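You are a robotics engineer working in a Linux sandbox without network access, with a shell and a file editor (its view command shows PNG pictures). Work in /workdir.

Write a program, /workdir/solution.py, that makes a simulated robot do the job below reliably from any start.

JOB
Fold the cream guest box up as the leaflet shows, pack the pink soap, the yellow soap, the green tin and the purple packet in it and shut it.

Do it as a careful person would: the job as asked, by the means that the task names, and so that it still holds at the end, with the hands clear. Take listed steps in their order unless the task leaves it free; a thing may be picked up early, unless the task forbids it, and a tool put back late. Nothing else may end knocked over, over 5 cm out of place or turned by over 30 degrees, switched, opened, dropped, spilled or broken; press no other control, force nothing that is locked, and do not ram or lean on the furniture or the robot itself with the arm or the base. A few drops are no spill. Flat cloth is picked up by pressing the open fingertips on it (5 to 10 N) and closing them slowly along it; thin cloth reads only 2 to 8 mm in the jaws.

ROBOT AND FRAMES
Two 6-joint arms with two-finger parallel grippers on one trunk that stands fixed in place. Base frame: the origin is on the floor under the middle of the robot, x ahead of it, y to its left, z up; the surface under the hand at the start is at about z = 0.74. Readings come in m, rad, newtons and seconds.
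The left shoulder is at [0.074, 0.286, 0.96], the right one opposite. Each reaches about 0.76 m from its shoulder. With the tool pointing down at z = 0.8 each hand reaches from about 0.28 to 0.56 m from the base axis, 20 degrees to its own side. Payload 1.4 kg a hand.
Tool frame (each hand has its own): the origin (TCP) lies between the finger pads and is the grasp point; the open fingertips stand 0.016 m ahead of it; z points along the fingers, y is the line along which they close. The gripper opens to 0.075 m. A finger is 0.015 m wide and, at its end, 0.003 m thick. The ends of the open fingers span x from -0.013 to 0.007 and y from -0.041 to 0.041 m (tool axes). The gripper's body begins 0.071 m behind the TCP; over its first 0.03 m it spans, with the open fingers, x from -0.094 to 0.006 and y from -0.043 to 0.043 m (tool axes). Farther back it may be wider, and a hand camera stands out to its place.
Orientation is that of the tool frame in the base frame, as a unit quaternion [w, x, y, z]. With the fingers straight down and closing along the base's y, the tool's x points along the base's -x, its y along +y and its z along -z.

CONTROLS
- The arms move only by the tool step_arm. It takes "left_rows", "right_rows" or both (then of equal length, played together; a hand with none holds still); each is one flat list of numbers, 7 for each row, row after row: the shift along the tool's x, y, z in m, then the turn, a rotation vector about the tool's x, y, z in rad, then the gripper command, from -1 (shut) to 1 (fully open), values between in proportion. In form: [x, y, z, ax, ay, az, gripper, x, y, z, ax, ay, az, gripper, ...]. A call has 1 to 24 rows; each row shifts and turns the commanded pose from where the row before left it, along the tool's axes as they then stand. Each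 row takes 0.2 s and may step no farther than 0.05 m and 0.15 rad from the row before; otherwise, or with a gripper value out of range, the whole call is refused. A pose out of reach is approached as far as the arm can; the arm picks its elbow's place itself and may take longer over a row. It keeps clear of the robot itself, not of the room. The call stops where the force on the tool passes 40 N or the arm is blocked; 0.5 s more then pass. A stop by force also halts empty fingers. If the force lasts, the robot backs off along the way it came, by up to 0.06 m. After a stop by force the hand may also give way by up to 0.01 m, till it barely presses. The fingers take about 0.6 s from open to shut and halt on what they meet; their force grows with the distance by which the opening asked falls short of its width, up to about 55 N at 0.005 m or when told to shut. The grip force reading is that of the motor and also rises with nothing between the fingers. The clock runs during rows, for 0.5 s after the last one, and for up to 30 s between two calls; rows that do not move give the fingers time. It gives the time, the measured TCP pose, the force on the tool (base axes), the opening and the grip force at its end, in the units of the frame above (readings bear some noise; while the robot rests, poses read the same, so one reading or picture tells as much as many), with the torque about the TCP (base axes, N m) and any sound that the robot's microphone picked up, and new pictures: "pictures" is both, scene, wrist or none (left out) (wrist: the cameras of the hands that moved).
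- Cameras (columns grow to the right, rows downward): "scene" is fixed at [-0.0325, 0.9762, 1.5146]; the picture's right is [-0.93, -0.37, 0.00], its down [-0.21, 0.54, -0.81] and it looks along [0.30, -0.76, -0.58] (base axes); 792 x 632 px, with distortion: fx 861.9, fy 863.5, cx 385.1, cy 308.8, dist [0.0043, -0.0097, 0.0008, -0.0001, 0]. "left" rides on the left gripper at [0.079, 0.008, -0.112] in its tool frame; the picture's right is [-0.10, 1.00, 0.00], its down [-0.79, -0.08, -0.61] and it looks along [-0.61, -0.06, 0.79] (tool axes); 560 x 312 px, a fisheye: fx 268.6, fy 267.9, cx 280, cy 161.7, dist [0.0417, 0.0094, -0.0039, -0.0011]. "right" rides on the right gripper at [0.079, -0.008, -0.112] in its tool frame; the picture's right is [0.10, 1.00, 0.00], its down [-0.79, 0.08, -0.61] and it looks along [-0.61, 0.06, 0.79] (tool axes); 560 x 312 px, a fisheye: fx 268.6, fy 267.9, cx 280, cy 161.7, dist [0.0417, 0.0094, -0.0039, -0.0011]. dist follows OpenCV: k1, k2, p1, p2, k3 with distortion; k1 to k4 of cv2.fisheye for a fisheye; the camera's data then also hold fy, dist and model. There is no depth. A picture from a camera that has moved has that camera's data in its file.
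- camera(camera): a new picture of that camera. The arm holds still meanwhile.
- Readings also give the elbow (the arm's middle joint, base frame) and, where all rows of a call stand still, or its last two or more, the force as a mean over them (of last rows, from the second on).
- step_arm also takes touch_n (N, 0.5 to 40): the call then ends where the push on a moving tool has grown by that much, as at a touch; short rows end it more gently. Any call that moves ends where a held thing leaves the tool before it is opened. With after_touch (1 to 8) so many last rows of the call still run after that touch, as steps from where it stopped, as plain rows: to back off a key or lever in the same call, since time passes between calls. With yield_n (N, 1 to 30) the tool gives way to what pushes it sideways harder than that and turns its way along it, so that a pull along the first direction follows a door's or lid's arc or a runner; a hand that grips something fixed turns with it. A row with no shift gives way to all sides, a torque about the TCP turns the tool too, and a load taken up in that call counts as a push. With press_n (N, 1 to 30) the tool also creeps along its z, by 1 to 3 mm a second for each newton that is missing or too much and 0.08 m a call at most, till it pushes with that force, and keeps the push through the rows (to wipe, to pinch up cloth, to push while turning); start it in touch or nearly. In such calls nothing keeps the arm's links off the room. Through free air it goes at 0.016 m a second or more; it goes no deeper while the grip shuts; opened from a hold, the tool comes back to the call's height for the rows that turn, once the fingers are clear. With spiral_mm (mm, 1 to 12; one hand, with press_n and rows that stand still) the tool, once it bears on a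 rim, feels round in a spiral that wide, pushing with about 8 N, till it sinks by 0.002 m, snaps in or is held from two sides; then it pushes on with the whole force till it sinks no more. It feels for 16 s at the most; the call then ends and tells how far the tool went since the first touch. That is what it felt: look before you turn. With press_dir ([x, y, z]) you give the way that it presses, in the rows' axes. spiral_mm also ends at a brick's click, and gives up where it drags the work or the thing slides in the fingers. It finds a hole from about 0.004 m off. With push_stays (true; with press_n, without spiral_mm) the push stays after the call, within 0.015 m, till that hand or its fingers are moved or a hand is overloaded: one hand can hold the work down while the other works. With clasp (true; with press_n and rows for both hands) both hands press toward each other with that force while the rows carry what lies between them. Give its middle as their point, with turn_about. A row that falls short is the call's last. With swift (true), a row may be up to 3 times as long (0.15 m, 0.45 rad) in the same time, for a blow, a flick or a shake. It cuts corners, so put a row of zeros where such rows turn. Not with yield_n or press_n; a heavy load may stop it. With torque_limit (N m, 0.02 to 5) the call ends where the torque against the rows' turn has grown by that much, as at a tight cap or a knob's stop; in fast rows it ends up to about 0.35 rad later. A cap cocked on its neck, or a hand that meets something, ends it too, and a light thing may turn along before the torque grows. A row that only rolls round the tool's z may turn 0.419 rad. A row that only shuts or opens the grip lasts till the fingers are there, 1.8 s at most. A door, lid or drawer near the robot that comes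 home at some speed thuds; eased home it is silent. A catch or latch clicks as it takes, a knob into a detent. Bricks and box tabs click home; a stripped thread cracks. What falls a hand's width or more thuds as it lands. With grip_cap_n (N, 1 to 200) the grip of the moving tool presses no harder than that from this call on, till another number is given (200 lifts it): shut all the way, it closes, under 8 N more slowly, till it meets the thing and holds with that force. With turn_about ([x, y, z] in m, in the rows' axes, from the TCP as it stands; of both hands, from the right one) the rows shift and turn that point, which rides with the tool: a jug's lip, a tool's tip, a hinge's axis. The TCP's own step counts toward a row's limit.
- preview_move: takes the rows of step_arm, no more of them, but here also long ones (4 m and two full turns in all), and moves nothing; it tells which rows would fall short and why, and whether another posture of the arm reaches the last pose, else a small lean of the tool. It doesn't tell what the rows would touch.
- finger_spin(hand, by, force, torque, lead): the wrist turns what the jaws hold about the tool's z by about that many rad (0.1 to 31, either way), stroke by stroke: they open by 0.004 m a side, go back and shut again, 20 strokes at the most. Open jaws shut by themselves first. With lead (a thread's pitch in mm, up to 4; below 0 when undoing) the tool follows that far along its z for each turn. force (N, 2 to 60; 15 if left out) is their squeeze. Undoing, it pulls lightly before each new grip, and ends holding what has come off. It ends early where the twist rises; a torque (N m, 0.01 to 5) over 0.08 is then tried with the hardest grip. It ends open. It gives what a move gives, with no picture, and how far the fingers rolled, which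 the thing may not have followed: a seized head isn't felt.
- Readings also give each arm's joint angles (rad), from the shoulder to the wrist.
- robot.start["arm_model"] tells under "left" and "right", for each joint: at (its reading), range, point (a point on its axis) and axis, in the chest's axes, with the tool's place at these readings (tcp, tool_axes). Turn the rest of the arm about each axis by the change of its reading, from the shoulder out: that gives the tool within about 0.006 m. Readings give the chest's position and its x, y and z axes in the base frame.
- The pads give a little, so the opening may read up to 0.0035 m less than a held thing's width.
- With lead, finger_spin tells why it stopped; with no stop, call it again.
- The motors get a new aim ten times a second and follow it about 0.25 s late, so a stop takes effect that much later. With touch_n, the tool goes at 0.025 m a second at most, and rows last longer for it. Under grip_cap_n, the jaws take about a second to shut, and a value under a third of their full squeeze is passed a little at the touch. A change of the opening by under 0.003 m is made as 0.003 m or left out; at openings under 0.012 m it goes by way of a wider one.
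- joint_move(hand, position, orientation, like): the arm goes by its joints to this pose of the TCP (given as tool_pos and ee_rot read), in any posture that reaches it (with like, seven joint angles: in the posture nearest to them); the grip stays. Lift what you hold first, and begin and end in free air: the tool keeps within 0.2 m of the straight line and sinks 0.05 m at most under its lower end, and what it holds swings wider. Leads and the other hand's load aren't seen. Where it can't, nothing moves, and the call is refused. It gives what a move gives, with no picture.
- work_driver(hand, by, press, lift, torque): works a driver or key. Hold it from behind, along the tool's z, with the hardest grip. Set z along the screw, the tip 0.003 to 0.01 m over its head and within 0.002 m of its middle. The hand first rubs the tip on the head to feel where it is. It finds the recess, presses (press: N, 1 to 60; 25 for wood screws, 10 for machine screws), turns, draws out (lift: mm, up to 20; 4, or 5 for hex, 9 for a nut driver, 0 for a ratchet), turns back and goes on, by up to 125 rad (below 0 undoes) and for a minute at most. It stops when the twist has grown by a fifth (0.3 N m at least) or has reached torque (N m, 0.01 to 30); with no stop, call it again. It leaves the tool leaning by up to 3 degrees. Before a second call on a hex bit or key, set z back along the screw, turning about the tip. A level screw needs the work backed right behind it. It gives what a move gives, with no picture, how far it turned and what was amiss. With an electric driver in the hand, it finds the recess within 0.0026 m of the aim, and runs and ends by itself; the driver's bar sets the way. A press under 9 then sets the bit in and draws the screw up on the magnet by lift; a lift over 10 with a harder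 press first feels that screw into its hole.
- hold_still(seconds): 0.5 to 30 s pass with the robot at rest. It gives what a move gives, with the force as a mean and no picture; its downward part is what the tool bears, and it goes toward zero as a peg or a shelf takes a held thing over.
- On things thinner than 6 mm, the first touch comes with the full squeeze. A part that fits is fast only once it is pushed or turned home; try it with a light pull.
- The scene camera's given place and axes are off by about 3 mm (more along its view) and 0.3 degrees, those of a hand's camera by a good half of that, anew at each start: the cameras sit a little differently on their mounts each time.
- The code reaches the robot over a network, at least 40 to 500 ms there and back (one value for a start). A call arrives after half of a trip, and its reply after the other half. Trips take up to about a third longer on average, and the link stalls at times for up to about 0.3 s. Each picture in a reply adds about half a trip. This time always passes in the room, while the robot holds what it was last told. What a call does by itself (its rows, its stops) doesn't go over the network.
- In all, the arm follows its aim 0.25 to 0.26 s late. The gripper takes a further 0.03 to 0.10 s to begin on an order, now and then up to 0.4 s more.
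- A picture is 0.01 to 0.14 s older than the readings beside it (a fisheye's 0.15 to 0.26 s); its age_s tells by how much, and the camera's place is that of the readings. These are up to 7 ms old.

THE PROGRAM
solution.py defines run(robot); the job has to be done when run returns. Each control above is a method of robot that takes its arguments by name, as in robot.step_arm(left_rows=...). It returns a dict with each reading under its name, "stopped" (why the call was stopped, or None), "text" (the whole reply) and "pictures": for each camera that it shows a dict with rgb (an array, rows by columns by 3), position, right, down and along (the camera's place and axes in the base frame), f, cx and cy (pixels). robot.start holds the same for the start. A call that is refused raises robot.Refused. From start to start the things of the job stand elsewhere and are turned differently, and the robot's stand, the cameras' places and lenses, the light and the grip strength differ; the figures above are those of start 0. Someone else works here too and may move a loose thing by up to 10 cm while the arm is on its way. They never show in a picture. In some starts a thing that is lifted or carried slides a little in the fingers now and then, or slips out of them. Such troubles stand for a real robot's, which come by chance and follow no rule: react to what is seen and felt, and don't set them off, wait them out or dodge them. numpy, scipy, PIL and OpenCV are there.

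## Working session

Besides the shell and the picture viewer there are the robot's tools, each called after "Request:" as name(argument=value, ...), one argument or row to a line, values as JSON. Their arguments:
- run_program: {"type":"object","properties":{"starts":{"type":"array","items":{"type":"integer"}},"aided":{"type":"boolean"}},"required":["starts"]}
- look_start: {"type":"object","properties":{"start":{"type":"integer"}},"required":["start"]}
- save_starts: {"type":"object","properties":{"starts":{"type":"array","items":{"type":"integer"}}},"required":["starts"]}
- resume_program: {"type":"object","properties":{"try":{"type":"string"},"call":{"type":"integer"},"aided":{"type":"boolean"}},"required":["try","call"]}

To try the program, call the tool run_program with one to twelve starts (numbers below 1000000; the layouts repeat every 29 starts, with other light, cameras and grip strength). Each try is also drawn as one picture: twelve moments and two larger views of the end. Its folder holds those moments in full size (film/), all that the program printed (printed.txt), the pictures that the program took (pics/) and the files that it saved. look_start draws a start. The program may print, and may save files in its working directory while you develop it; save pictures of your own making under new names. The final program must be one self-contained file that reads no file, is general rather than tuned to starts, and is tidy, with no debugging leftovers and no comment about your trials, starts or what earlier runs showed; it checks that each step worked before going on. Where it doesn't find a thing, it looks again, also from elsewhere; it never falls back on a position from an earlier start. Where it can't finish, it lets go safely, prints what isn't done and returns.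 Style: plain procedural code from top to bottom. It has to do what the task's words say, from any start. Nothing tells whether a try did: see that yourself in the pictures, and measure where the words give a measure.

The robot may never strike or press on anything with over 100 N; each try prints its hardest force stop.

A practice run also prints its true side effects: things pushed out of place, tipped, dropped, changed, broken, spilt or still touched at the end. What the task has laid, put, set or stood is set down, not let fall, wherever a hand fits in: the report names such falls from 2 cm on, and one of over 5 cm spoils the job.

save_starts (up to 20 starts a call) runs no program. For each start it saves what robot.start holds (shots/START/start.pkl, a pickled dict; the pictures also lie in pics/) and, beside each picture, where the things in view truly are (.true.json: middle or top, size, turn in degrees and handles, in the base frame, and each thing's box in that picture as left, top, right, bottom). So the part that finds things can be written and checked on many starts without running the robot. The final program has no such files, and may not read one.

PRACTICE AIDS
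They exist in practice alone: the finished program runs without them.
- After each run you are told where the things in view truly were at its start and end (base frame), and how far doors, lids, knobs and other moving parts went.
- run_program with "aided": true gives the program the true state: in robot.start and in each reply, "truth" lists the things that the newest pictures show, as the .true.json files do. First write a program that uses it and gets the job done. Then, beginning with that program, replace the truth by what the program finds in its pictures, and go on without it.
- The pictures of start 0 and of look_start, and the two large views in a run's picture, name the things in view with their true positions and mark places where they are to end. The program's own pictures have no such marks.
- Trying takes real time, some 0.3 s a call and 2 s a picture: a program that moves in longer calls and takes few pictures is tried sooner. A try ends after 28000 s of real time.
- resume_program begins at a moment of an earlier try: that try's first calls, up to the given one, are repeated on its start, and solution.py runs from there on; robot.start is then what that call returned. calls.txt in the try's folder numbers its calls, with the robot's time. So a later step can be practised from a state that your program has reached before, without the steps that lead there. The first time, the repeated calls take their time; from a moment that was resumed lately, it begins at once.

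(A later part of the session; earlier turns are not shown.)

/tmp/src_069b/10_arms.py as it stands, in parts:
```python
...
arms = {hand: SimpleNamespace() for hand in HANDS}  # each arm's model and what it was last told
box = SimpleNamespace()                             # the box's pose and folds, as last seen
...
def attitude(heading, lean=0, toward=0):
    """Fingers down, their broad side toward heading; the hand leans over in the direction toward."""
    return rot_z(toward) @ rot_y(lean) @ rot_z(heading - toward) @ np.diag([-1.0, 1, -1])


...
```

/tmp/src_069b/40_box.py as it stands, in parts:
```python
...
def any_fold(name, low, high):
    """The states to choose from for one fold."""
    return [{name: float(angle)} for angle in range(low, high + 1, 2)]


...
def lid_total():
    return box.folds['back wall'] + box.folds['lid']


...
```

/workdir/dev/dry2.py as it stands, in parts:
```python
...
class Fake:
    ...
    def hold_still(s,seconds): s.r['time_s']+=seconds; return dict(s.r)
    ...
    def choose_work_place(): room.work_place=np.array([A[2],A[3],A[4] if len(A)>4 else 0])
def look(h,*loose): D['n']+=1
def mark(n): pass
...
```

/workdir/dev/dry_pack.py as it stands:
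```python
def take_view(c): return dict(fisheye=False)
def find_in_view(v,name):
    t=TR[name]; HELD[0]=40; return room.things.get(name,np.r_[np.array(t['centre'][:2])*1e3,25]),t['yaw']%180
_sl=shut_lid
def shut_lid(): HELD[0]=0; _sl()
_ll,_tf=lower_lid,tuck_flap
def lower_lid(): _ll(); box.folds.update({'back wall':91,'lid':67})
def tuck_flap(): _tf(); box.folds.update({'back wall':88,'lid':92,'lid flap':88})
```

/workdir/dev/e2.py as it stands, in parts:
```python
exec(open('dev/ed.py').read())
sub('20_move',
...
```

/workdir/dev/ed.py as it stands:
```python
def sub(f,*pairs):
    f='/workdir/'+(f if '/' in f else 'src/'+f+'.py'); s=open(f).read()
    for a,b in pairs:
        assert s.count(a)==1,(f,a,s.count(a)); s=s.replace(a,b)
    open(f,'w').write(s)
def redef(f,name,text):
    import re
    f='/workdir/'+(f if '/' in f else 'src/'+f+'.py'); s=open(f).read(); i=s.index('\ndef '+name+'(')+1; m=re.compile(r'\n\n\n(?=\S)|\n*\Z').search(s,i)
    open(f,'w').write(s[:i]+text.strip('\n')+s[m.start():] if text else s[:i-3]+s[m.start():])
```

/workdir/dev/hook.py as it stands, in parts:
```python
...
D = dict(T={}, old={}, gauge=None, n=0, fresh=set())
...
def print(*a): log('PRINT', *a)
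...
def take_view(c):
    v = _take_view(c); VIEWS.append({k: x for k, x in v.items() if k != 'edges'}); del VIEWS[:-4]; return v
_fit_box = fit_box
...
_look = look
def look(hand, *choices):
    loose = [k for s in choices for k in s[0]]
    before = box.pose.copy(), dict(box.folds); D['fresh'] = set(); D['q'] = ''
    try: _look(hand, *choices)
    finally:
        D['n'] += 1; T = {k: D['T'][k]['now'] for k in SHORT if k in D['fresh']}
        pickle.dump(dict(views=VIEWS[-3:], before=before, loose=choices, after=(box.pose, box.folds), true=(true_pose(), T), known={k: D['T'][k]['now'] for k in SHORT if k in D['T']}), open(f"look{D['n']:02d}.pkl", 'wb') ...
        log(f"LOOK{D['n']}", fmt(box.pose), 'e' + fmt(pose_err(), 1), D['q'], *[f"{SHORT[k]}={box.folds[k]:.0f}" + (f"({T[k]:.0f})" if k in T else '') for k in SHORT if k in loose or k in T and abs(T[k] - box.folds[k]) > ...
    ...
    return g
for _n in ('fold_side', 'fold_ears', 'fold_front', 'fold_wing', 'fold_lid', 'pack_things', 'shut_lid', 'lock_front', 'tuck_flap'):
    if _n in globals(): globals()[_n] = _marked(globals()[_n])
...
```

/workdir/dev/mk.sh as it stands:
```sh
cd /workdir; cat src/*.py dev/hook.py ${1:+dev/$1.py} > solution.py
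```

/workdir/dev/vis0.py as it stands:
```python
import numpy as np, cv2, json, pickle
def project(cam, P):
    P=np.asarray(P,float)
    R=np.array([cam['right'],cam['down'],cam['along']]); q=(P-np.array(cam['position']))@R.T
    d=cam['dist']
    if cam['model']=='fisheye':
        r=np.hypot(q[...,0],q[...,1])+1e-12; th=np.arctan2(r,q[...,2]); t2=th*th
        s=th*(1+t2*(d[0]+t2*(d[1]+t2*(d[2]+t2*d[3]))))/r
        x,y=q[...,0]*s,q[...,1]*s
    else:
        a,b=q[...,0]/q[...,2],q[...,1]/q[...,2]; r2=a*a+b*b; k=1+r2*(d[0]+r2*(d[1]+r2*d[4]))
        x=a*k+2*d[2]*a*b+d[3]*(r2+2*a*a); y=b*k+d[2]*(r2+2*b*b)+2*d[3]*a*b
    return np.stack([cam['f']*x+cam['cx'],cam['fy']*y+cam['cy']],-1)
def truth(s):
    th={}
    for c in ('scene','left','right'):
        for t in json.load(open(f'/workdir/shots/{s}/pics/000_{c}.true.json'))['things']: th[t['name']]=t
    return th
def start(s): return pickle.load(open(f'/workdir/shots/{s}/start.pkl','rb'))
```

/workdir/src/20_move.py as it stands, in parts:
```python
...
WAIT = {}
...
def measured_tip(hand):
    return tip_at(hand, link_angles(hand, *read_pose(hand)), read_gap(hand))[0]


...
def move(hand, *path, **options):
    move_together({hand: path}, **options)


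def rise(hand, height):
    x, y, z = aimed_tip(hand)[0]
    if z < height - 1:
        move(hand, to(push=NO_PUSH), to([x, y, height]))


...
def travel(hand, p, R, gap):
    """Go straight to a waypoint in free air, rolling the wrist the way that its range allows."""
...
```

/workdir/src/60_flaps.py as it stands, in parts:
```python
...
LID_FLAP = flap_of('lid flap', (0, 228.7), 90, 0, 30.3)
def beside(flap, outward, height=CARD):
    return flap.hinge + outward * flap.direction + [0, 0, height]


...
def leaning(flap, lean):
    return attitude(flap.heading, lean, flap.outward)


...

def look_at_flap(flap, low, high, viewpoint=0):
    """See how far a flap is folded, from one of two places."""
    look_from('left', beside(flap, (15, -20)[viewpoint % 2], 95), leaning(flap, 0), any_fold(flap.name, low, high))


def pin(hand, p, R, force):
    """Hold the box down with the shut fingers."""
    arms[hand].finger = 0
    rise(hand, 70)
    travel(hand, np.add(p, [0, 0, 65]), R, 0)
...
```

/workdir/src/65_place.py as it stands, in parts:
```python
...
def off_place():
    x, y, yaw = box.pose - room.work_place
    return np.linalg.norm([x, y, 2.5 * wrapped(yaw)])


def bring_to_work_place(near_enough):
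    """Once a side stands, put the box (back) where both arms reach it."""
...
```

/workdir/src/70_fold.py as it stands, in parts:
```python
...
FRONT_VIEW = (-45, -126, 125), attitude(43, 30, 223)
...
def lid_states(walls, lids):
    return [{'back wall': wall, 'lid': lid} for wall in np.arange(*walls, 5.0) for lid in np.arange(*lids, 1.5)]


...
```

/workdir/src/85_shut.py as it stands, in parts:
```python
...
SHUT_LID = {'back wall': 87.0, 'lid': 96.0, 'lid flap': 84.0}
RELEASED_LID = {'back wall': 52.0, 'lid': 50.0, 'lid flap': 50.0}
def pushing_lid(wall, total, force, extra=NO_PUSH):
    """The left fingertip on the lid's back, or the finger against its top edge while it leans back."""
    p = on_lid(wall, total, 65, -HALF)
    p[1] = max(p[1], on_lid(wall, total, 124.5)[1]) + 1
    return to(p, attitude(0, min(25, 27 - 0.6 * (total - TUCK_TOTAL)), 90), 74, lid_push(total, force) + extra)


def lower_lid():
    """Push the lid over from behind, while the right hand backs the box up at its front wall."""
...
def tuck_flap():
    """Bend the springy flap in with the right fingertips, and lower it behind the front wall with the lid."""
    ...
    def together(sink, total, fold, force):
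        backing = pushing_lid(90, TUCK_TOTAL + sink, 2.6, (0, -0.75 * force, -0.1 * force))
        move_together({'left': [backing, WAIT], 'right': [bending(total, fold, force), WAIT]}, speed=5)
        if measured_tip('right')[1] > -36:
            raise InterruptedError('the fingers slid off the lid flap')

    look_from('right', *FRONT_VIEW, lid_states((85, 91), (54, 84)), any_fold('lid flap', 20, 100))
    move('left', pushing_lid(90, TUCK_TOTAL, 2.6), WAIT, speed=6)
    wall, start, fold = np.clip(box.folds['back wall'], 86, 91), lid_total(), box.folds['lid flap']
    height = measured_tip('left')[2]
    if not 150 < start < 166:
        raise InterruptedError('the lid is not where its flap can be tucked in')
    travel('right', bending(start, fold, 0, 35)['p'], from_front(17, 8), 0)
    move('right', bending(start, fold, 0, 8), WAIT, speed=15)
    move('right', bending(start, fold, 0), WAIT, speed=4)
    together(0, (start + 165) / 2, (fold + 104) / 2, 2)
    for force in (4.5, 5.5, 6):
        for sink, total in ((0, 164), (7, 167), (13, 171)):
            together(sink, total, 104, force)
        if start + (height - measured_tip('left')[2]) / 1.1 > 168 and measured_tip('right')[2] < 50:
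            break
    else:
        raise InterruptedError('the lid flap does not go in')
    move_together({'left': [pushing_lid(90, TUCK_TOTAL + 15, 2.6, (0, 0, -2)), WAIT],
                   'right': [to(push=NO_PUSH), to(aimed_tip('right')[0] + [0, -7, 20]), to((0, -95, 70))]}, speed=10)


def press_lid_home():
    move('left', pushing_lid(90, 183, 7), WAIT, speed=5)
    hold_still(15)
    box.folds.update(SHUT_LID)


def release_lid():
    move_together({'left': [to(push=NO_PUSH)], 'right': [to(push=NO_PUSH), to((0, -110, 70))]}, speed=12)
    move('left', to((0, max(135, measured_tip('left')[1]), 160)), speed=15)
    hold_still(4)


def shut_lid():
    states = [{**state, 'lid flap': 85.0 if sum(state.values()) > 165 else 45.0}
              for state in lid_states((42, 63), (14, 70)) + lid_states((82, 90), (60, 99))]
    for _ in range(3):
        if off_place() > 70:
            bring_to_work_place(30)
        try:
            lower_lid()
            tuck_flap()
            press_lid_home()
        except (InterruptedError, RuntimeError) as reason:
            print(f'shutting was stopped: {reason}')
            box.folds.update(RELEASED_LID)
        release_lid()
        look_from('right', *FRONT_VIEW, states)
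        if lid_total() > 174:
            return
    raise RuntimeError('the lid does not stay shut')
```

```bash
cd /workdir && for f in runs/07[25]_start*/log.txt; do awk -v f=$(echo $f | cut -d/ -f2) '/MARK tuck_flap/{n++; if(n==1){on=1; k=0; s=f}} on&&/LOOK/{match($0,/BW=[0-9]+\([0-9]+\) LID=[0-9]+\([0-9]+\)/); s=s" "substr($0,RSTART,RLENGTH)} on&&/ \. (together|tuck_flap|press_lid)/{ if(match($0,/BW=[0-9]+/)) bw=substr($0,RSTART+3,RLENGTH-3); if(match($0,/LID=[0-9]+/)) lid=substr($0,RSTART+4,RLENGTH-4); if($3=="together")k++; if($4~/^l:/ && (k==0||k>=4)){split($4,a,","); s=s" | "substr($3,1,2)k" z"a[3]" "$5" T"bw+lid}} !on{ if(match($0,/BW=[0-9]+ /)) bw=substr($0,RSTART+3,RLENGTH-3); if(match($0,/LID=[0-9]+( |$)/)) lid=substr($0,RSTART+4,RLENGTH-4)} on&&/release_l/{print s; on=0}' $f; done | cut -c1-230
```

```text
072_start154 BW=91(91) LID=58(59) | tu0 z70.1 F-1,1,3 T153
072_start155 BW=92(91) LID=67(68) | tu0 z65.5 F1,1,1 T159 | to4 z54.3 F-0,3,2 T170 | tu4 z51.9 F0,1,2 T171 | pr4 z38.3 F-1,2,8 T184
072_start156 BW=92(91) LID=66(68) | tu0 z67.5 F-0,-1,2 T159 | to4 z54.8 F0,3,2 T168 | tu4 z49.6 F1,-1,2 T174 | pr4 z38.7 F-1,1,9 T182
072_start162 BW=90(91) LID=68(66) | tu0 z66.4 F-1,1,2 T157 | to4 z54.2 F-1,3,3 T167 | tu4 z50.2 F-1,-1,3 T170 | pr4 z35.2 F0,1,6 T184
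072_start163 BW=78(91) LID=83(70) | tu0 z64.1 F0,0,1 T161 | to4 z52.7 F-1,4,2 T172 | tu4 z50.2 F-0,1,2 T173 | pr4 z38.9 F-1,0,8 T183
072_start166 BW=91(91) LID=67(68) | tu0 z65.2 F2,1,1 T159 | to4 z52.9 F-2,3,2 T171 | tu4 z51.0 F-1,1,3 T172 | pr4 z37.1 F-1,1,6 T182
072_start167 BW=92(91) LID=68(69) | tu0 z65.6 F2,-1,1 T160 | to4 z54.9 F-1,3,2 T169 | tu4 z50.7 F-1,0,3 T172 | pr4 z37.5 F-1,1,8 T183
072_start169 BW=92(91) LID=67(69) | tu0 z64.8 F1,1,1 T160 | to4 z54.1 F-1,3,2 T171 | tu4 z50.3 F-0,-0,3 T172 | pr4 z36.9 F0,0,8 T184
072_start173 BW=91(91) LID=66(66) | tu0 z68.0 F-0,-1,3 T157 | to4 z55.2 F-1,4,3 T168 | tu4 z51.3 F0,0,2 T171 | pr4 z36.2 F-1,1,9 T182
075_start154 BW=90(91) LID=67(66) | tu0 z66.6 F-0,0,1 T157 | to4 z53.9 F-1,3,2 T170 | tu4 z50.3 F0,1,2 T172 | pr4 z35.3 F-1,0,7 T182
075_start167 BW=93(91) LID=66(68) | tu0 z65.8 F-0,-1,2 T159 | to4 z53.1 F1,3,2 T168 | tu4 z50.9 F-1,0,2 T168 | pr4 z36.7 F-1,1,7 T183
075_start171 BW=93(91) LID=62(65) | tu0 z66.7 F1,-1,2 T156 | to4 z54.5 F-0,4,3 T169 | to5 z62.2 F1,3,-0 T163 | to6 z58.9 F-1,4,3 T164 | to7 z53.9 F-1,4,1 T168 | to8 z63.0 F2,3,-1 T161 | to9 z59.4 F-1,4,2 T161 | to10 z54.7 F-1,4,2 
075_start172 BW=90(91) LID=68(67) | tu0 z66.9 F1,-0,2 T158 | to4 z55.2 F-1,4,1 T169 | tu4 z52.1 F-1,-1,3 T172 | pr4 z37.7 F1,-1,6 T182
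075_start174 BW=87(91) LID=71(66) | tu0 z67.7 F1,-1,1 T157 | to4 z54.7 F-1,3,2 T169 | tu4 z51.9 F-0,-0,4 T172 | pr4 z38.1 F-1,1,9 T184
075_start175 BW=86(91) LID=72(66) | tu0 z65.5 F1,1,-0 T159 | to4 z53.5 F1,3,2 T169 | tu4 z50.9 F-0,0,3 T171 | pr4 z36.8 F-1,-1,6 T184
075_start176 BW=92(91) LID=65(67) | tu0 z66.2 F1,0,1 T158 | to4 z54.1 F-1,3,2 T170 | tu4 z52.3 F-1,0,3 T172 | pr4 z37.7 F0,0,9 T183
075_start177 BW=94(91) LID=65(69) | tu0 z65.0 F-1,-1,2 T160 | to4 z53.6 F-1,4,2 T170 | tu4 z50.8 F-1,-0,2 T172 | pr4 z37.7 F1,0,6 T183
075_start179 BW=85(91) LID=72(66) | tu0 z66.2 F0,-2,1 T157 | to4 z53.6 F-1,3,4 T169 | tu4 z50.7 F-0,0,2 T171 | pr4 z36.9 F-1,0,6 T183
075_start180 BW=92(91) LID=64(65) | tu0 z67.1 F-2,-0,0 T156 | to4 z55.5 F-1,3,4 T170 | to5 z63.0 F2,2,-3 T163 | to6 z60.0 F-1,5,1 T164 | to7 z54.8 F0,4,3 T168 | to8 z63.2 F1,3,-2 T163 | to9 z59.7 F-1,5,3 T164 | to10 z54.9 F-2,4,3 
```

```bash
cd /workdir && sed -n '/^def fold_wing/,$p' src/70_fold.py; grep -n "def look\|_look\|earlier" dev/hook.py
```

```text
def fold_wing(sign):
    pin_base()
    stand_up(wing_flap(sign))
    set_upright(wing_flap(sign), (90, 108), WING_STAGES, 10)


def fold_lid():
    pin_base()
    stand_up(LID_FLAP)
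    for _ in range(5):
        step = lift_lid if lid_total() < 12 else raise_back_wall
        check_pin()
        carefully('left', step)
        rise('left', 130 if step is lift_lid else 190)
        look('left', lid_states((0, 70), (-4, 32)))
        if lid_total() > 45:
            return
    raise RuntimeError('the back wall did not come up')
57:_look = look
58:def look(hand, *choices):
61:    try: _look(hand, *choices)
```

```bash
cd /workdir && cat src/20_move.py
```

```text
# ---------------------------------------------------------------------------------- moving

FINGERTIP = np.array([2.0, 0, 16])
NO_PUSH = (0, 0, 0)
WAIT = {}


def to(p=None, R=None, gap=None, push=None):
    """A waypoint in the box frame: fingertip, attitude, opening, force to exert. What is left out stays."""
    values = dict(p=p, R=R, gap=gap, push=push)
    return {name: np.array(value, float) for name, value in values.items() if value is not None}


def take_reading(reply):
    job.reading = reply
    job.clicks += reply['text'].partition('heard:')[2].count('click')


def hold_still(seconds):
    take_reading(job.robot.hold_still(seconds=seconds))


def read_pose(hand):
    w, x, y, z = job.reading[hand + '_ee_rot']
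    return 1e3 * np.array(job.reading[hand + '_tool_pos']) - TABLE, Rotation.from_quat([x, y, z, w]).as_matrix()


def read_gap(hand):
    return 1e3 * job.reading[hand + '_gripper_width']


def link_angles(hand, p, R):
    """The angles of the links while the motors read this tool pose."""
    near = np.array(job.reading[hand + '_joint angles'])[JOINTS]
    return inverse(arms[hand].nominal, p, R, near)[0] + arms[hand].give


def sag(chain, q):
    """How far the arm's own weight turns each link beyond its motor."""
    _, R, points, axes = forward(chain, q)
    centres = np.array([(points[1] + points[2]) / 2, (points[2] + points[3]) / 2, points[3], points[4],
                        points[5] + 30 * R[:, 2]])
    lever = np.array([LINK_WEIGHT[max(j - 1, 0):] @ (centres[max(j - 1, 0):] - points[j]) for j in range(6)])
    return FLEX * (lever[:, 0] * axes[:, 1] - lever[:, 1] * axes[:, 0])


def set_up(robot):
    job.robot, job.reading, job.clicks = robot, robot.start, 0
    box.pose, box.folds = np.zeros(3), dict.fromkeys(PANELS, 0.0)
    room.scene_camera, room.things, room.far_side = {}, {}, np.full(len(CELL_Y), CELL_X[-1])
    room.shelf_margin = 22
    for hand, arm in arms.items():
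        arm.nominal = arm.chain = nominal_chain(robot.start, hand)
        arm.errors, arm.give, arm.heading = np.zeros(17), np.zeros(6), np.zeros(6)
        p, R = arm.command = read_pose(hand)
        arm.give = sag(arm.nominal, link_angles(hand, p, R))
        arm.q = link_angles(hand, p, R)
        arm.gap, arm.push, arm.finger, arm.pinning = read_gap(hand), np.zeros(3), 0, None
        arm.squeeze = arm.astray = False
        camera = camera_of(robot.start['pictures'][hand])
        arm.mount = R.T @ (camera['p'] - p), R.T @ camera['R']


def from_box(points, pose):
    return np.asarray(points) @ rot_z(pose[2]).T + [pose[0], pose[1], 0]


def into_box(points, pose):
    return (np.asarray(points) - [pose[0], pose[1], 0]) @ rot_z(pose[2])


def guided_point(hand, gap):
    """The point that waypoints lead: between the fingertips, or the tip of finger -1 or 1."""
    return FINGERTIP + [0, arms[hand].finger * gap / 2, 0]


def tip_at(hand, q, gap):
    p, R = forward(arms[hand].chain, q)[:2]
    return into_box(p + R @ guided_point(hand, gap), box.pose), rot_z(-box.pose[2]) @ R


def aimed_tip(hand):
    return tip_at(hand, arms[hand].q, arms[hand].gap)


def measured_tip(hand):
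    return tip_at(hand, link_angles(hand, *read_pose(hand)), read_gap(hand))[0]


def posture(hand, p, R, gap, near, pose):
    """Joint angles and their margin for a waypoint, with the box at this pose."""
    R = rot_z(pose[2]) @ R
    return inverse(arms[hand].chain, from_box(p, pose) - R @ guided_point(hand, gap), R, near)


def best_posture(hand, p, R, gap, pose):
    tries = [posture(hand, p, R, gap, MID_POSTURE + [0, 0, 0, 0, 0, roll], pose) for roll in (-1.2, 1.2)]
    return max(tries, key=lambda found: found[1])


def can_hold(hand, p, R, pose):
    """Whether the arm reaches a waypoint with ease, clear of its shelf and of what stands behind the box."""
    arm = arms[hand]
    q, margin = best_posture(hand, p, R, 30, pose)
    if margin < 0.1:
        return False
    as_read, truly = (np.vstack(arm_parts(chain, q, 30)[:-1]) for chain in (arm.nominal, arm.chain))
    return (shelf_clearance(as_read) > room.shelf_margin and shelf_clearance(truly) > 6
            and (truly @ [1, 0, -0.5, 1] < np.interp(truly[:, 1], CELL_Y, room.far_side)).all())


def grip_value(hand):
    return -1.0 if arms[hand].squeeze else float(np.clip(arms[hand].gap / 37.5 - 1, -1, 1))


def motor_row(hand, p, R, gap, push):
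    """What to tell the motors so that the soft arm reaches a waypoint and pushes as asked."""
    arm = arms[hand]
    q, margin = posture(hand, p, R, gap, arm.q, box.pose)
    if margin < -0.2:
        raise InterruptedError('out of reach')
    arm.heading = np.clip(arm.heading + (q - arm.q) / 0.004, -1, 1)
    arm.q, arm.gap, arm.push = q, float(gap), push
    _, _, points, axes = forward(arm.chain, q)
    torque = np.cross(axes, from_box(p, box.pose) - points) @ (rot_z(box.pose[2]) @ push)
    arm.give = sag(arm.nominal, q) - FLEX * torque - PLAY * arm.heading
    motors = q - arm.give + torque / STIFFNESS + LAG * arm.heading
    aim = forward(arm.nominal, np.clip(motors, *(arm.nominal['limits'] + [0.07, -0.07]).T))
    return aim[0], aim[1], grip_value(hand)


def rows_needed(start, end, speed, turn):
    change = (end['push'] - start['push']) @ start['R']
    angle = np.degrees(np.linalg.norm(rotation_vector(start['R'].T @ end['R'])))
    return int(np.ceil(max(1, np.linalg.norm(end['p'] - start['p']) / speed,
                           angle / turn + 0.6 * np.linalg.norm(change[:2]),
                           np.linalg.norm(change / [2.5, 2.5, 6]))))


def plan_rows(paths, speed, turn):
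    now = {hand: to(*aimed_tip(hand), arms[hand].gap, arms[hand].push) for hand in paths}
    rows = {hand: [] for hand in paths}
    for k in range(max(map(len, paths.values()))):
        goal = {hand: {**now[hand], **path[min(k, len(path) - 1)]} for hand, path in paths.items()}
        count = max(rows_needed(now[hand], goal[hand], speed, turn) for hand in paths)
        for hand in paths:
            start, end = now[hand], goal[hand]
            twist = rotation_vector(start['R'].T @ end['R'])
            for s in np.arange(1, count + 1) / count:
                p, gap, push = (start[name] * (1 - s) + end[name] * s for name in ('p', 'gap', 'push'))
                rows[hand].append(motor_row(hand, p, start['R'] @ rotation(twist * s), gap, push))
        now = goal
    return list(zip(*rows.values()))


def play_rows(hands, rows, options):
    """Send one call's worth of rows and return how many of them are done."""
    numbers = {hand + '_rows': [] for hand in hands}
    sources, done = [], 0
    while len(sources) < 24 and done < len(rows):
        steps = []
        for hand, (p, R, _) in zip(hands, rows[done]):
            p0, R0 = arms[hand].command
            steps.append(np.r_[R0.T @ (p - p0), rotation_vector(R0.T @ R)])
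        excess = max(1, *[max(np.linalg.norm(s[:3]) / 49, np.linalg.norm(s[3:]) / 0.149) for s in steps])
        for hand, step, row in zip(hands, np.array(steps) / excess, rows[done]):
            p0, R0 = arms[hand].command
            arms[hand].command = p0 + R0 @ step[:3], R0 @ rotation(step[3:])
            numbers[hand + '_rows'] += [*map(float, step[:3] / 1e3), *map(float, step[3:]), row[2]]
        sources.append(done)
        done += excess == 1
    take_reading(job.robot.step_arm(**numbers, **options))
    text = job.reading['text']
    for hand in hands:
        arms[hand].astray |= f'{hand} hand out of reach' in text
    if "would meet the robot's body" in text:
        room.shelf_margin = min(room.shelf_margin + 6, 34)
    stop = job.reading['stopped']
    if stop and 'left the tool' in text:    # as card does all the time, while it folds
        if 'stopped in row ' in text:
            done = max(1, sources[int(text.split('stopped in row ')[1].split()[0]) - 1])
        take_up_after_stop({hand: row[:2] for hand, row in zip(hands, rows[min(done, len(rows) - 1)])})
    elif stop:
        take_up_after_stop({hand: read_pose(hand) for hand in hands})
        raise InterruptedError(stop.split(';')[0])
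    return done


def set_command(hand, pose):
    """Tell the robot outright which pose the motors are to aim at; tell whether it took the order."""
    x, y, z, w = Rotation.from_matrix(pose[1]).as_quat()
    try:
        take_reading(job.robot.joint_move(hand=hand, position=((pose[0] + TABLE) / 1e3).tolist(),
                                          orientation=[w, x, y, z], like=list(job.reading[hand + '_joint angles'])))
    except job.robot.Refused:
        arms[hand].astray = True
        return False
    arms[hand].astray = bool(job.reading['stopped'])
    arms[hand].command = read_pose(hand) if arms[hand].astray else pose
    return not arms[hand].astray


def take_up_after_stop(moving):
    """A stop makes both hands slack: give the resting one its command again, and the moving ones these poses."""
    poses = {**{hand: arms[hand].command for hand in HANDS if hand not in moving}, **moving}
    for _ in range(3):
        for hand in HANDS:
            arms[hand].command = read_pose(hand)
        if all([set_command(hand, pose) for hand, pose in poses.items()]):
            return


def start_afresh(hand):
    """Plan from where the hand really is."""
    arm = arms[hand]
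    arm.q, arm.gap, arm.push = link_angles(hand, *read_pose(hand)), read_gap(hand), np.zeros(3)


def move_together(paths, speed=36, turn=7.5, **options):
    """Lead hands through their waypoints, by speed and turn a row. A stop raises InterruptedError."""
    try:
        rows = plan_rows(paths, speed, turn)
        while rows:
            rows = rows[play_rows(list(paths), rows, options):]
    except InterruptedError:
        for hand in paths:
            start_afresh(hand)
        raise


def move(hand, *path, **options):
    move_together({hand: path}, **options)


def rise(hand, height):
    x, y, z = aimed_tip(hand)[0]
    if z < height - 1:
        move(hand, to(push=NO_PUSH), to([x, y, height]))


def catch_up(hand, tolerance):
    """Friction leaves the hand short of its aim: lead it on, level, till it is there."""
    goal = aimed_tip(hand)[0]
    for _ in range(3):
        missing = (goal - measured_tip(hand)) * [1, 1, 0]
        if np.linalg.norm(missing) < tolerance:
            return
        move(hand, to(aimed_tip(hand)[0] + missing), WAIT, speed=10)


def travel(hand, p, R, gap):
    """Go straight to a waypoint in free air, rolling the wrist the way that its range allows."""
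    drift = abs(link_angles(hand, *read_pose(hand)) - arms[hand].q).max()
    if (arms[hand].astray or drift > 0.025) and set_command(hand, read_pose(hand)):
        start_afresh(hand)
    start, q_start = aimed_tip(hand)[0], arms[hand].q
    q_end = best_posture(hand, p, R, gap, box.pose)[0]
    between = [to(start * (1 - s) + np.array(p) * s, tip_at(hand, q_start * (1 - s) + q_end * s, gap)[1], gap)
               for s in (0.25, 0.5, 0.75)]
    move(hand, *between, to(p, R, gap))
    if arms[hand].astray:
        set_command(hand, arms[hand].command)


def let_go(hand):
    """Stop pushing, open a little and draw the fingers back along their length."""
    arms[hand].finger, arms[hand].squeeze = 0, False
    for _ in range(3):
        p, R = aimed_tip(hand)
        try:
            return move(hand, to(push=NO_PUSH), to(gap=min(75, read_gap(hand) + 14)), WAIT, WAIT, to(p - 50 * R[:, 2]),
                        speed=12, grip_cap_n=200)
        except InterruptedError as reason:
            print(f'the {hand} hand is caught: {reason}')


def carefully(hand, step, *details):
    """Carry out a step; if the hand is stopped on the way, take it back so that the step can be tried again."""
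    try:
        step(*details)
    except InterruptedError as reason:
        print(f'{step.__name__} was stopped: {reason}')
        let_go(hand)
        return False
    return True
```

```bash
cd /workdir && export OMP_NUM_THREADS=1 OPENBLAS_NUM_THREADS=1 && sed -n 40,80p dev/hook.py | cut -c1-260; grep -n "look_from(\|look(" src/*.py | cut -c1-170; grep -n -A6 "^def lid_states\|^def on_lid\|^def lid_push\|^FRONT_VIEW\|^def pin_base\|^def check_pin" src/*.py | cut -c1-160
```

```text
_move_together = move_together
def move_together(paths, **k):
    _move_together(paths, **k)
    f = sys._getframe(1)
    if f.f_code.co_name == 'move': f = f.f_back
    if f.f_code.co_name in ('travel', 'rise'):
        for h in paths:
            with open('track.txt', 'a') as o: o.write(f"{h[0] == 'r':d} " + ' '.join(f'{x:.4f}' for x in np.r_[job.reading['time_s'], arms[h].q, arms[h].heading, link_angles(h, *read_pose(h)) - arms[h].q]) + '\n')
        return
    e = pose_err(); r = job.reading
    log('.', f.f_code.co_name[:9], *[f"{h[0]}:{fmt(measured_tip(h), 1)} F{fmt(np.array(r[h + '_wrist_force']) @ rot_z(box.pose[2]))} g{read_gap(h):.1f}/{r[h + '_gripper_force']:.0f}" for h in paths], 'box' + fmt(e) if abs(e).max() > 2 else '', changed())
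_take_view = take_view; VIEWS = []
def take_view(c):
    v = _take_view(c); VIEWS.append({k: x for k, x in v.items() if k != 'edges'}); del VIEWS[:-4]; return v
_fit_box = fit_box
def fit_box(*a, **k):
    r = _fit_box(*a, **k); D['q'] = D.get('q', '') + f'{r.found:.0f}/{r.share:.2f}/{min(r.lead, 99):.0f} '; return r
_look = look
def look(hand, *choices):
    loose = [k for s in choices for k in s[0]]
    before = box.pose.copy(), dict(box.folds); D['fresh'] = set(); D['q'] = ''
    try: _look(hand, *choices)
    finally:
        D['n'] += 1; T = {k: D['T'][k]['now'] for k in SHORT if k in D['fresh']}
        pickle.dump(dict(views=VIEWS[-3:], before=before, loose=choices, after=(box.pose, box.folds), true=(true_pose(), T), known={k: D['T'][k]['now'] for k in SHORT if k in D['T']}), open(f"look{D['n']:02d}.pkl", 'wb'))
        log(f"LOOK{D['n']}", fmt(box.pose), 'e' + fmt(pose_err(), 1), D['q'], *[f"{SHORT[k]}={box.folds[k]:.0f}" + (f"({T[k]:.0f})" if k in T else '') for k in SHORT if k in loose or k in T and abs(T[k] - box.folds[k]) > 5])
_fit_arm = fit_arm
def fit_arm(h, s):
    r = _fit_arm(h, s); D['cal' + h] = f"{h[0]} n{len(s)} res{r:.2f}"; return r
_calibrate = calibrate
def calibrate(n):
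    _calibrate(n); D['gauge'] = None; t = true_pose()
    if t is not None: D['gauge'] = box.pose.copy(), t
    log('CAL', D.get('calleft'), D.get('calright'), *[fmt(arms[h].errors[11:14], 1) for h in HANDS])
_survey_table = survey_table
def survey_table():
    _survey_table(); pickle.dump((VIEWS, box.pose, room.clearance), open('survey.pkl', 'wb')); log('SURVEY', room.near_edge, room.far_side.min())
_choose_first_side = choose_first_side
def choose_first_side():
    r = _choose_first_side(); log('PLAN', fmt(box.pose), '->', fmt(r[0]), r[1].name, r[1].heading, 'work', fmt(room.work_place)); return r
_find_in_view = find_in_view
src/40_box.py:244:def look(hand, *choices):
src/40_box.py:264:def look_from(hand, p, R, *choices):
src/40_box.py:268:    look(hand, *choices)
src/50_cal.py:106:            look('left')
src/60_flaps.py:57:    look_from('left', beside(flap, (15, -20)[viewpoint % 2], 95), leaning(flap, 0), any_fold(flap.name, low, high))
src/65_place.py:161:        look('left', any_fold(SIDE[sign] + ' side', 22, 110))
src/65_place.py:207:        look('left')
src/70_fold.py:55:    look_from('left', (50 * sign - 10, 0, 100), attitude(0), *choices)
src/70_fold.py:226:        look_from('right', *FRONT_VIEW, FRONT_STATES)
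src/70_fold.py:234:            look_from('left', (0, 130, 90), attitude(45))
src/70_fold.py:308:        look('left', lid_states((0, 70), (-4, 32)))
src/80_pack.py:173:        look('right')
src/80_pack.py:215:    look_from('right', (0, -20, 90), packing_attitude(90))
src/85_shut.py:60:    look_from('right', *FRONT_VIEW, lid_states((85, 91), (54, 84)), any_fold('lid flap', 20, 100))
src/85_shut.py:107:        look_from('right', *FRONT_VIEW, states)
src/65_place.py:166:def check_pin():
src/65_place.py-167-    """If the box has slid while a hand held it down, put it back and pin it anew."""
src/65_place.py-168-    for hand in HANDS:
src/65_place.py-169-        details = arms[hand].pinning
src/65_place.py-170-        if details and (off_place() > 50 or np.linalg.norm((measured_tip(hand) - details[0])[:2]) > 18):
src/65_place.py-171-            unpin(hand)
src/65_place.py-172-            bring_to_work_place(25)
--
src/70_fold.py:81:FRONT_VIEW = (-45, -126, 125), attitude(43, 30, 223)
src/70_fold.py-82-LOCKED_FRONT = {'front wall': 89.0, 'wall top': 88.0, 'inner wall': 91.0}
src/70_fold.py-83-FRONT_STATES = [LOCKED_FRONT] + [{'front wall': float(wall), 'wall top': min(0.9 * rest, 26 + 0.2 * rest),
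src/70_fold.py-84-                                  'inner wall': max(0.1 * rest, 0.8 * rest - 26)}
src/70_fold.py-85-                                 for wall in range(0, 58, 3) for rest in range(wall // 3, 70 + wall, 4)]
src/70_fold.py-86-
src/70_fold.py-87-
--
src/70_fold.py:241:def on_lid(wall, total, radius, off=0, x=0):
src/70_fold.py-242-    """A point of the lid, or off its inner face, for a fold of the back wall and a total of wall and lid."""
src/70_fold.py-243-    return np.r_[x, [66.5, HALF] + 39.1 * cos_sin(wall) + radius * cos_sin(total) + off * cos_sin(total + 90)]
src/70_fold.py-244-
src/70_fold.py-245-
src/70_fold.py:246:def lid_push(total, force):
src/70_fold.py-247-    return np.r_[0, force * cos_sin(total + 90)]
src/70_fold.py-248-
src/70_fold.py-249-
src/70_fold.py:250:def lid_states(walls, lids):
src/70_fold.py-251-    return [{'back wall': wall, 'lid': lid} for wall in np.arange(*walls, 5.0) for lid in np.arange(*lids, 1.5)]
src/70_fold.py-252-
src/70_fold.py-253-
src/70_fold.py-254-def lift_lid():
src/70_fold.py-255-    """Lift the lid off the table by a wing, which turns in a light grip."""
src/70_fold.py-256-    def lifted(wall, force):
--
src/70_fold.py:290:def pin_base():
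src/70_fold.py-291-    hold_down('right', (10, 22, CARD), attitude(-25, 38, -110), 18, 28)
src/70_fold.py-292-
src/70_fold.py-293-
src/70_fold.py-294-def fold_wing(sign):
src/70_fold.py-295-    pin_base()
src/70_fold.py-296-    stand_up(wing_flap(sign))
```

```bash
cd /workdir && export OMP_NUM_THREADS=1 OPENBLAS_NUM_THREADS=1 && python3 - <<'E'
exec(open('dev/ed.py').read())
sub('40_box',('''def look(hand, *choices):
    """Update the box's pose and folds from all cameras, led by that of this hand; in doubt look from higher up."""
    earlier = []
''','''def look(hand, *choices, earlier=()):
    """Update the box's pose and folds from all cameras, led by that of this hand; in doubt look from higher up."""
    earlier = list(earlier)
'''),('''def look_from(hand, p, R, *choices):
    arms[hand].finger = 0
    rise(hand, min(p[2], 75))
    travel(hand, p, R, 75)
    look(hand, *choices)''','''def go_to_viewpoint(hand, p, R):
    arms[hand].finger = 0
    rise(hand, min(p[2], 75))
    travel(hand, p, R, 75)


def look_from(hand, p, R, *choices):
    go_to_viewpoint(hand, p, R)
    look(hand, *choices)'''))
redef('60_flaps','look_at_flap','''def look_at_flap(flap, low, high, viewpoint=0):
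    """See how far a flap is folded, from one of two places."""
    earlier = []
    if flap.name == 'left lid wing':    # the table's edge runs beside it, so see it against the lid as well
        go_to_viewpoint('left', beside(flap, (5, -10)[viewpoint % 2], 95), attitude(20))
        earlier.append(take_view('left'))
    go_to_viewpoint('left', beside(flap, (15, -20)[viewpoint % 2], 95), leaning(flap, 0))
    look('left', any_fold(flap.name, low, high), earlier=earlier)
''')
sub('85_shut',('''    height = measured_tip('left')[2]
    if not 150''','''    if not 150'''),('''        if start + (height - measured_tip('left')[2]) / 1.1 > 168 and measured_tip('right')[2] < 50:
''','''        together(20, 171, 104, force / 2)
        if measured_tip('left')[2] < 53.5 and measured_tip('right')[2] < 50:
'''),('TUCK_TOTAL + 15, 2.6, (0, 0, -2))','TUCK_TOTAL + 20, 2.6)'))
redef('85_shut','press_lid_home','''def reach_onto_lid():
    arms['left'].finger = -LID_FLAP.outer_finger
    touching = pushing_lid(90, min(lid_total(), 170), 0)
    rise('left', 110)
    travel('left', touching['p'] + [0, 0, 40], touching['R'], 74)
    move('left', touching, speed=8)


def press_lid_home():
    move('left', pushing_lid(90, 183, 7), WAIT, speed=5)
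    if measured_tip('left')[2] > 44:
        raise InterruptedError('the lid does not go down')
    hold_still(15)
    box.folds.update(SHUT_LID)
''')
redef('85_shut','shut_lid','''def shut_lid():
    states = [{**state, 'lid flap': flap} for state in lid_states((42, 63), (14, 70)) + lid_states((82, 90), (60, 99))
              for flap, totals in ((50.0, (0, 170)), (87.0, (163, 190))) if totals[0] < sum(state.values()) < totals[1]]
    for _ in range(3):
        if off_place() > 70:
            bring_to_work_place(30)
        try:
            if lid_total() > 162 and box.folds['lid flap'] > 72:    # the flap is behind the front wall
                reach_onto_lid()
            else:
                lower_lid()
                tuck_flap()
            press_lid_home()
            pressed_home = True
        except (InterruptedError, RuntimeError) as reason:
            print(f'shutting was stopped: {reason}')
            box.folds.update(RELEASED_LID)
            pressed_home = False
        release_lid()
        look_from('right', *FRONT_VIEW, states)
        if pressed_home and lid_total() > 174:
            return
    raise RuntimeError('the lid does not stay shut')
''')
s=open('dev/hook.py').read()
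s=s.replace("def look(hand, *choices):","def look(hand, *choices, earlier=()):").replace("try: _look(hand, *choices)","try: _look(hand, *choices, earlier=earlier)")
s=s.replace("r = _fit_box(*a, **k); D['q']","r = _fit_box(*a, **k); D['views'] = [{n: x for n, x in v.items() if n != 'edges'} for v in a[0]]; D['q']").replace("dict(views=VIEWS[-3:], before","dict(views=D['views'], before")
open('dev/hook.py','w').write(s)
E
sh dev/mk.sh x5 && timeout 500 python3 dev/dry2.py 1003 2>&1 | tail; timeout 500 python3 dev/dry2.py 1003 200 620 340 145 -5 2>&1 | tail;  cat dev/x5.py; du -sh runs; df -h . | tail -1
```

```text
cal 4 4
39 PLAN 329,206,-15 -> 329,206,-15 right side -90 work 370,145,0
105 ERR TypeError("look() got an unexpected keyword argument 'earlier'") [('look_at_flap', 1035), ('stand_up', 1158), ('attempt', 2138), ('fold_box', 2147), ('run', 2169), ('run', 2285)]
cal 10 10 looks 2
cal 4 4
39 PLAN 329,206,-15 -> 329,206,-15 right side -90 work 340,145,-5
105 ERR TypeError("look() got an unexpected keyword argument 'earlier'") [('look_at_flap', 1035), ('stand_up', 1158), ('attempt', 2138), ('fold_box', 2147), ('run', 2169), ('run', 2285)]
cal 10 10 looks 2
def main():
    step = auto_restore(); job.clicks = getattr(job, 'clicks', 0)
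    if step == 'fold_front': fold_front(); hold_still(20); log('FINAL', changed(), job.clicks)
    elif step == 'lock_front': carefully('right', lock_front); hold_still(20); log('FINAL', changed(), job.clicks)
    else: shut_lid(); print('done'); clear_hands()
13G	runs
/dev/vda        252G   15G   67G  19% /
```

```bash
cd /workdir && export OMP_NUM_THREADS=1 OPENBLAS_NUM_THREADS=1 && sed -i 's/^def look(h,\*loose): /def look(h,*loose,**k): /' dev/dry2.py && (timeout 500 python3 dev/dry2.py 1003 2>&1 | tail) & (cd /workdir; sleep 1; export OMP_NUM_THREADS=1 OPENBLAS_NUM_THREADS=1; timeout 500 python3 dev/dry2.py 1003 200 620 340 145 -5 2>&1 | tail); wait
```

```text
cal 4 4
39 PLAN 329,206,-15 -> 329,206,-15 right side -90 work 370,145,0
1385 PRINT the box is folded, packed and shut
cal 10 10 looks 61 RS:20.25/36 RS:8.75/10 LS:11.25/36 LS:9.375/10 lw:18.0/36 rw:18.0/36
1384 PRINT the box is folded, packed and shut
cal 10 10 looks 61 RS:20.25/36 LS:0/36 LS:0/10 lw:11.25/36 lw:9.375/10 rw:20.25/36
   pin<hold_down<pin_front shelf -10
   unpin<free_hands<hold_down shelf -5
   pinch_up<stand_up<fold_side shelf -1
   feel_table<scoop<turn_up shelf 10
   unpin<free_hands<fold_front shelf -5
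   push_front_by_inner_wall<lock_front<fold_front shelf 12
   press_inner_wall_down<lock_front<fold_front shelf 8
   press_wall_top<lock_front<fold_front shelf 8
```

Request:
run_program(
  starts=[170,171,172,178,180,181,182,183,184,185,186,193],
  aided=true,
)

```text
start 170: the program ran to its end; ended at 1377 s after 817 calls; force stops 0; side effects: none; picture: runs/076_start170/film.png
truly, at the start (base frame, m): cream guest box middle [0.477, 0.159, 0.741], turned -62.0 degrees; pink soap middle [0.549, -0.231, 0.756], turned 69.0 degrees; cream guest box inside top [0.479, 0.16, 0.743], turned -62.0 degrees; yellow soap middle [0.58, -0.152, 0.756], turned 69.0 degrees; green tin middle [0.478, -0.203, 0.755], turned 69.0 degrees; purple packet middle [0.509, -0.125, 0.756], turned 69.0 degrees; cream guest box inner wall middle [0.361, 0.096, 0.741], turned to 0.0 degrees (shut 90.0, open 0.0); cream guest box wall top middle [0.381, 0.107, 0.741], turned to -0.0 degrees (shut 90.0, open 0.0); muddy handkerchief middle [0.147, -0.632, 0.761], its own corners [[0.267, -0.552, 0.761], [0.074, -0.512, 0.761], [0.033, -0.707, 0.761], [0.226, -0.747, 0.761]], 100% lying open; cream guest box front wall middle [0.401, 0.118, 0.741], turned to -0.0 degrees (shut 90.0, open 0.0); cream guest box left front ear middle [0.35, 0.21, 0.741], turned to -0.0 degrees (shut 90.0, open 0.0); cream guest box right front ear middle [0.451, 0.024, 0.741], turned to -0.0 degrees (shut 90.0, open 0.0); cream guest box left side middle [0.427, 0.252, 0.741], turned to 0.0 degrees (shut 90.0, open 0.0); cream guest box right side middle [0.528, 0.065, 0.741], turned to 0.0 degrees (shut 90.0, open 0.0); damp guest towel middle [0.502, -0.672, 0.775], its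 own corners [[0.593, -0.641, 0.763], [0.494, -0.586, 0.763], [0.344, -0.764, 0.763], [0.599, -0.778, 0.764]], 49% lying open; cream guest box back wall middle [0.553, 0.2, 0.741], turned to -0.0 degrees (shut 90.0, open 0.0)
truly, at the end (base frame, m): cream guest box middle [0.382, 0.085, 0.741], turned -7.0 degrees; cream guest box inside top [0.382, 0.086, 0.743], turned -7.0 degrees; cherry wood tray middle [0.529, -0.178, 0.746], turned 69.0 degrees; cream guest box left back ear middle [0.326, 0.155, 0.761], turned to 89.4 degrees (shut 90.0, open 0.0); cream guest box wall top middle [0.375, 0.021, 0.781], turned to 88.2 degrees (shut 90.0, open 0.0); cream guest box front wall middle [0.374, 0.018, 0.761], turned to 89.2 degrees (shut 90.0, open 0.0); cream guest box left front ear middle [0.313, 0.029, 0.761], turned to 89.5 degrees (shut 90.0, open 0.0); cream guest box inner wall middle [0.375, 0.025, 0.762], turned to 90.8 degrees (shut 90.0, open 0.0); cream guest box back wall middle [0.39, 0.152, 0.761], turned to 87.0 degrees (shut 90.0, open 0.0); cream guest box lid flap middle [0.376, 0.03, 0.759], turned to 83.3 degrees (shut 90.0, open 0.0); cream guest box left lid wing middle [0.304, 0.099, 0.763], turned to 99.6 degrees (shut 90.0, open 0.0); cream guest box left side middle [0.296, 0.095, 0.761], turned to 89.7 degrees (shut 90.0, open 0.0); cream guest box lid middle [0.383, 0.092, 0.777], turned to 96.0 degrees (shut 90.0, open 0.0); cream guest box right side middle [0.468, 0.074, 0.761], turned to 89.7 degrees (shut 90.0, open 0.0); cream guest box right lid wing middle [0.464, 0.08, 0.763], turned to 90.3 degrees (shut 90.0, open 0.0); muddy handkerchief middle [0.147, -0.632, 0.761], its own corners [[0.267, -0.552, 0.761], [0.074,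 -0.512, 0.761], [0.033, -0.707, 0.761], [0.226, -0.747, 0.761]], 100% lying open
truly, parts that move: cream guest box inner wall turns from 90 (shut) to 0 (open) degrees: 0 at the start, -1 to 109.8 on the way, 90.8 at the end; cream guest box wall top turns from 90 (shut) to 0 (open) degrees: -0 at the start, -0.1 to 98 on the way, 88.2 at the end; cream guest box front wall turns from 90 (shut) to 0 (open) degrees: -0 at the start, -1 to 90 on the way, 89.2 at the end; cream guest box left front ear turns from 90 (shut) to 0 (open) degrees: -0 at the start, -9.3 to 146.8 on the way, 89.5 at the end; cream guest box right front ear turns from 90 (shut) to 0 (open) degrees: -0 at the start, -24.8 to 146.8 on the way, 89.5 at the end; cream guest box left side turns from 90 (shut) to 0 (open) degrees: 0 at the start, 0 to 140.6 on the way, 89.7 at the end; cream guest box right side turns from 90 (shut) to 0 (open) degrees: 0 at the start, 0 to 146.7 on the way, 89.7 at the end; cream guest box back wall turns from 90 (shut) to 0 (open) degrees: -0 at the start, -0.4 to 90.7 on the way, 87 at the end

start 171: the program ran to its end; ended at 1163 s after 712 calls; force stops 0; side effects: none; picture: runs/076_start171/film.png
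truly, at the start (base frame, m): cream guest box middle [0.461, 0.06, 0.741], turned 4.0 degrees; pink soap middle [0.365, -0.309, 0.756], turned 40.0 degrees; cream guest box inside top [0.46, 0.061, 0.743], turned 4.0 degrees; yellow soap middle [0.429, -0.255, 0.756], turned 40.0 degrees; green tin middle [0.316, -0.251, 0.755], turned 40.0 degrees; purple packet middle [0.38, -0.197, 0.756], turned 40.0 degrees; cherry wood tray middle [0.372, -0.253, 0.746], turned 40.0 degrees; cream guest box left side middle [0.355, 0.053, 0.741], turned to 0.0 degrees (shut 90.0, open 0.0); cream guest box left back ear middle [0.349, 0.138, 0.741], turned to 0.0 degrees (shut 90.0, open 0.0); cream guest box left front ear middle [0.361, -0.035, 0.741], turned to -0.0 degrees (shut 90.0, open 0.0); cream guest box left lid wing middle [0.353, 0.223, 0.741], turned to 0.0 degrees (shut 90.0, open 0.0); cream guest box back wall middle [0.455, 0.146, 0.741], turned to -0.0 degrees (shut 90.0, open 0.0); cream guest box front wall middle [0.466, -0.026, 0.741], turned to -0.0 degrees (shut 90.0, open 0.0); cream guest box wall top middle [0.468, -0.049, 0.741], turned to -0.0 degrees (shut 90.0, open 0.0); cream guest box inner wall middle [0.469, -0.072, 0.741], turned to 0.0 degrees (shut 90.0, open 0.0); cream guest box lid middle [0.45, 0.227, 0.741], turned to 0.0 degrees (shut 90.0, open 0.0)
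truly, at the end (base frame, m): cream guest box middle [0.381, 0.09, 0.741], turned 0.0 degrees; cream guest box inside top [0.381, 0.091, 0.743], turned 0.0 degrees; cherry wood tray middle [0.372, -0.253, 0.746], turned 40.0 degrees; cream guest box back wall middle [0.381, 0.157, 0.761], turned to 87.0 degrees (shut 90.0, open 0.0); cream guest box wall top middle [0.381, 0.026, 0.781], turned to 85.1 degrees (shut 90.0, open 0.0); cream guest box left front ear middle [0.319, 0.026, 0.761], turned to 89.5 degrees (shut 90.0, open 0.0); cream guest box front wall middle [0.381, 0.023, 0.761], turned to 89.2 degrees (shut 90.0, open 0.0); cream guest box inner wall middle [0.381, 0.03, 0.762], turned to 93.8 degrees (shut 90.0, open 0.0); cream guest box left lid wing middle [0.299, 0.095, 0.763], turned to 90.5 degrees (shut 90.0, open 0.0); cream guest box lid middle [0.381, 0.097, 0.777], turned to 96.1 degrees (shut 90.0, open 0.0); cream guest box left side middle [0.295, 0.09, 0.761], turned to 89.7 degrees (shut 90.0, open 0.0); cream guest box right side middle [0.468, 0.09, 0.761], turned to 89.7 degrees (shut 90.0, open 0.0)
truly, parts that move: cream guest box left side turns from 90 (shut) to 0 (open) degrees: 0 at the start, 0 to 144.2 on the way, 89.7 at the end; cream guest box left back ear turns from 90 (shut) to 0 (open) degrees: 0 at the start, -18.4 to 146.8 on the way, 89.4 at the end; cream guest box left front ear turns from 90 (shut) to 0 (open) degrees: -0 at the start, -18 to 146.5 on the way, 89.5 at the end; cream guest box left lid wing turns from 90 (shut) to 0 (open) degrees: 0 at the start, 0 to 153.3 on the way, 90.5 at the end; cream guest box back wall turns from 90 (shut) to 0 (open) degrees: -0 at the start, -0.2 to 90.7 on the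 way, 87 at the end; cream guest box front wall turns from 90 (shut) to 0 (open) degrees: -0 at the start, -3.6 to 89.9 on the way, 89.2 at the end; cream guest box wall top turns from 90 (shut) to 0 (open) degrees: -0 at the start, -0.1 to 97.7 on the way, 85.1 at the end; cream guest box inner wall turns from 90 (shut) to 0 (open) degrees: 0 at the start, -2.1 to 109.7 on the way, 93.8 at the end

start 172: the program ran to its end; ended at 1370 s after 726 calls; force stops 0; side effects: none; picture: runs/076_start172/film.png
truly, at the start (base frame, m): cream guest box middle [0.426, 0.121, 0.741], turned -33.0 degrees; pink soap middle [0.355, -0.293, 0.756], turned 27.0 degrees; cream guest box inside top [0.427, 0.123, 0.743], turned -33.0 degrees; yellow soap middle [0.43, -0.256, 0.756], turned 27.0 degrees; green tin middle [0.321, -0.225, 0.755], turned 27.0 degrees; purple packet middle [0.396, -0.188, 0.756], turned 27.0 degrees; cream guest box left front ear middle [0.289, 0.107, 0.741], turned to -0.0 degrees (shut 90.0, open 0.0); cream guest box inner wall middle [0.353, 0.011, 0.741], turned to 0.0 degrees (shut 90.0, open 0.0); cream guest box wall top middle [0.366, 0.03, 0.741], turned to -0.0 degrees (shut 90.0, open 0.0); cream guest box front wall middle [0.378, 0.049, 0.741], turned to -0.0 degrees (shut 90.0, open 0.0); cherry wood tray middle [0.376, -0.241, 0.746], turned 27.0 degrees; cream guest box left side middle [0.337, 0.18, 0.741], turned to 0.0 degrees (shut 90.0, open 0.0); cream guest box right front ear middle [0.466, -0.01, 0.741], turned to -0.0 degrees (shut 90.0, open 0.0); cream guest box left back ear middle [0.384, 0.251, 0.741], turned to 0.0 degrees (shut 90.0, open 0.0); cream guest box right side middle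 [0.514, 0.063, 0.741], turned to 0.0 degrees (shut 90.0, open 0.0); cream guest box back wall middle [0.473, 0.193, 0.741], turned to -0.0 degrees (shut 90.0, open 0.0)
truly, at the end (base frame, m): cream guest box middle [0.352, 0.085, 0.741], turned -3.0 degrees; cream guest box inside top [0.352, 0.087, 0.743], turned -3.0 degrees; cherry wood tray middle [0.376, -0.241, 0.746], turned 27.0 degrees; cream guest box wall top middle [0.348, 0.022, 0.781], turned to 87.8 degrees (shut 90.0, open 0.0); cream guest box left front ear middle [0.286, 0.026, 0.761], turned to 89.5 degrees (shut 90.0, open 0.0); cream guest box front wall middle [0.348, 0.019, 0.761], turned to 89.2 degrees (shut 90.0, open 0.0); cream guest box inner wall middle [0.349, 0.026, 0.762], turned to 91.2 degrees (shut 90.0, open 0.0); cream guest box back wall middle [0.356, 0.153, 0.761], turned to 87.0 degrees (shut 90.0, open 0.0); cream guest box left lid wing middle [0.271, 0.095, 0.763], turned to 90.9 degrees (shut 90.0, open 0.0); cream guest box left side middle [0.266, 0.09, 0.761], turned to 89.7 degrees (shut 90.0, open 0.0); cream guest box lid middle [0.353, 0.092, 0.777], turned to 96.1 degrees (shut 90.0, open 0.0); cream guest box right side middle [0.439, 0.08, 0.761], turned to 89.7 degrees (shut 90.0, open 0.0)
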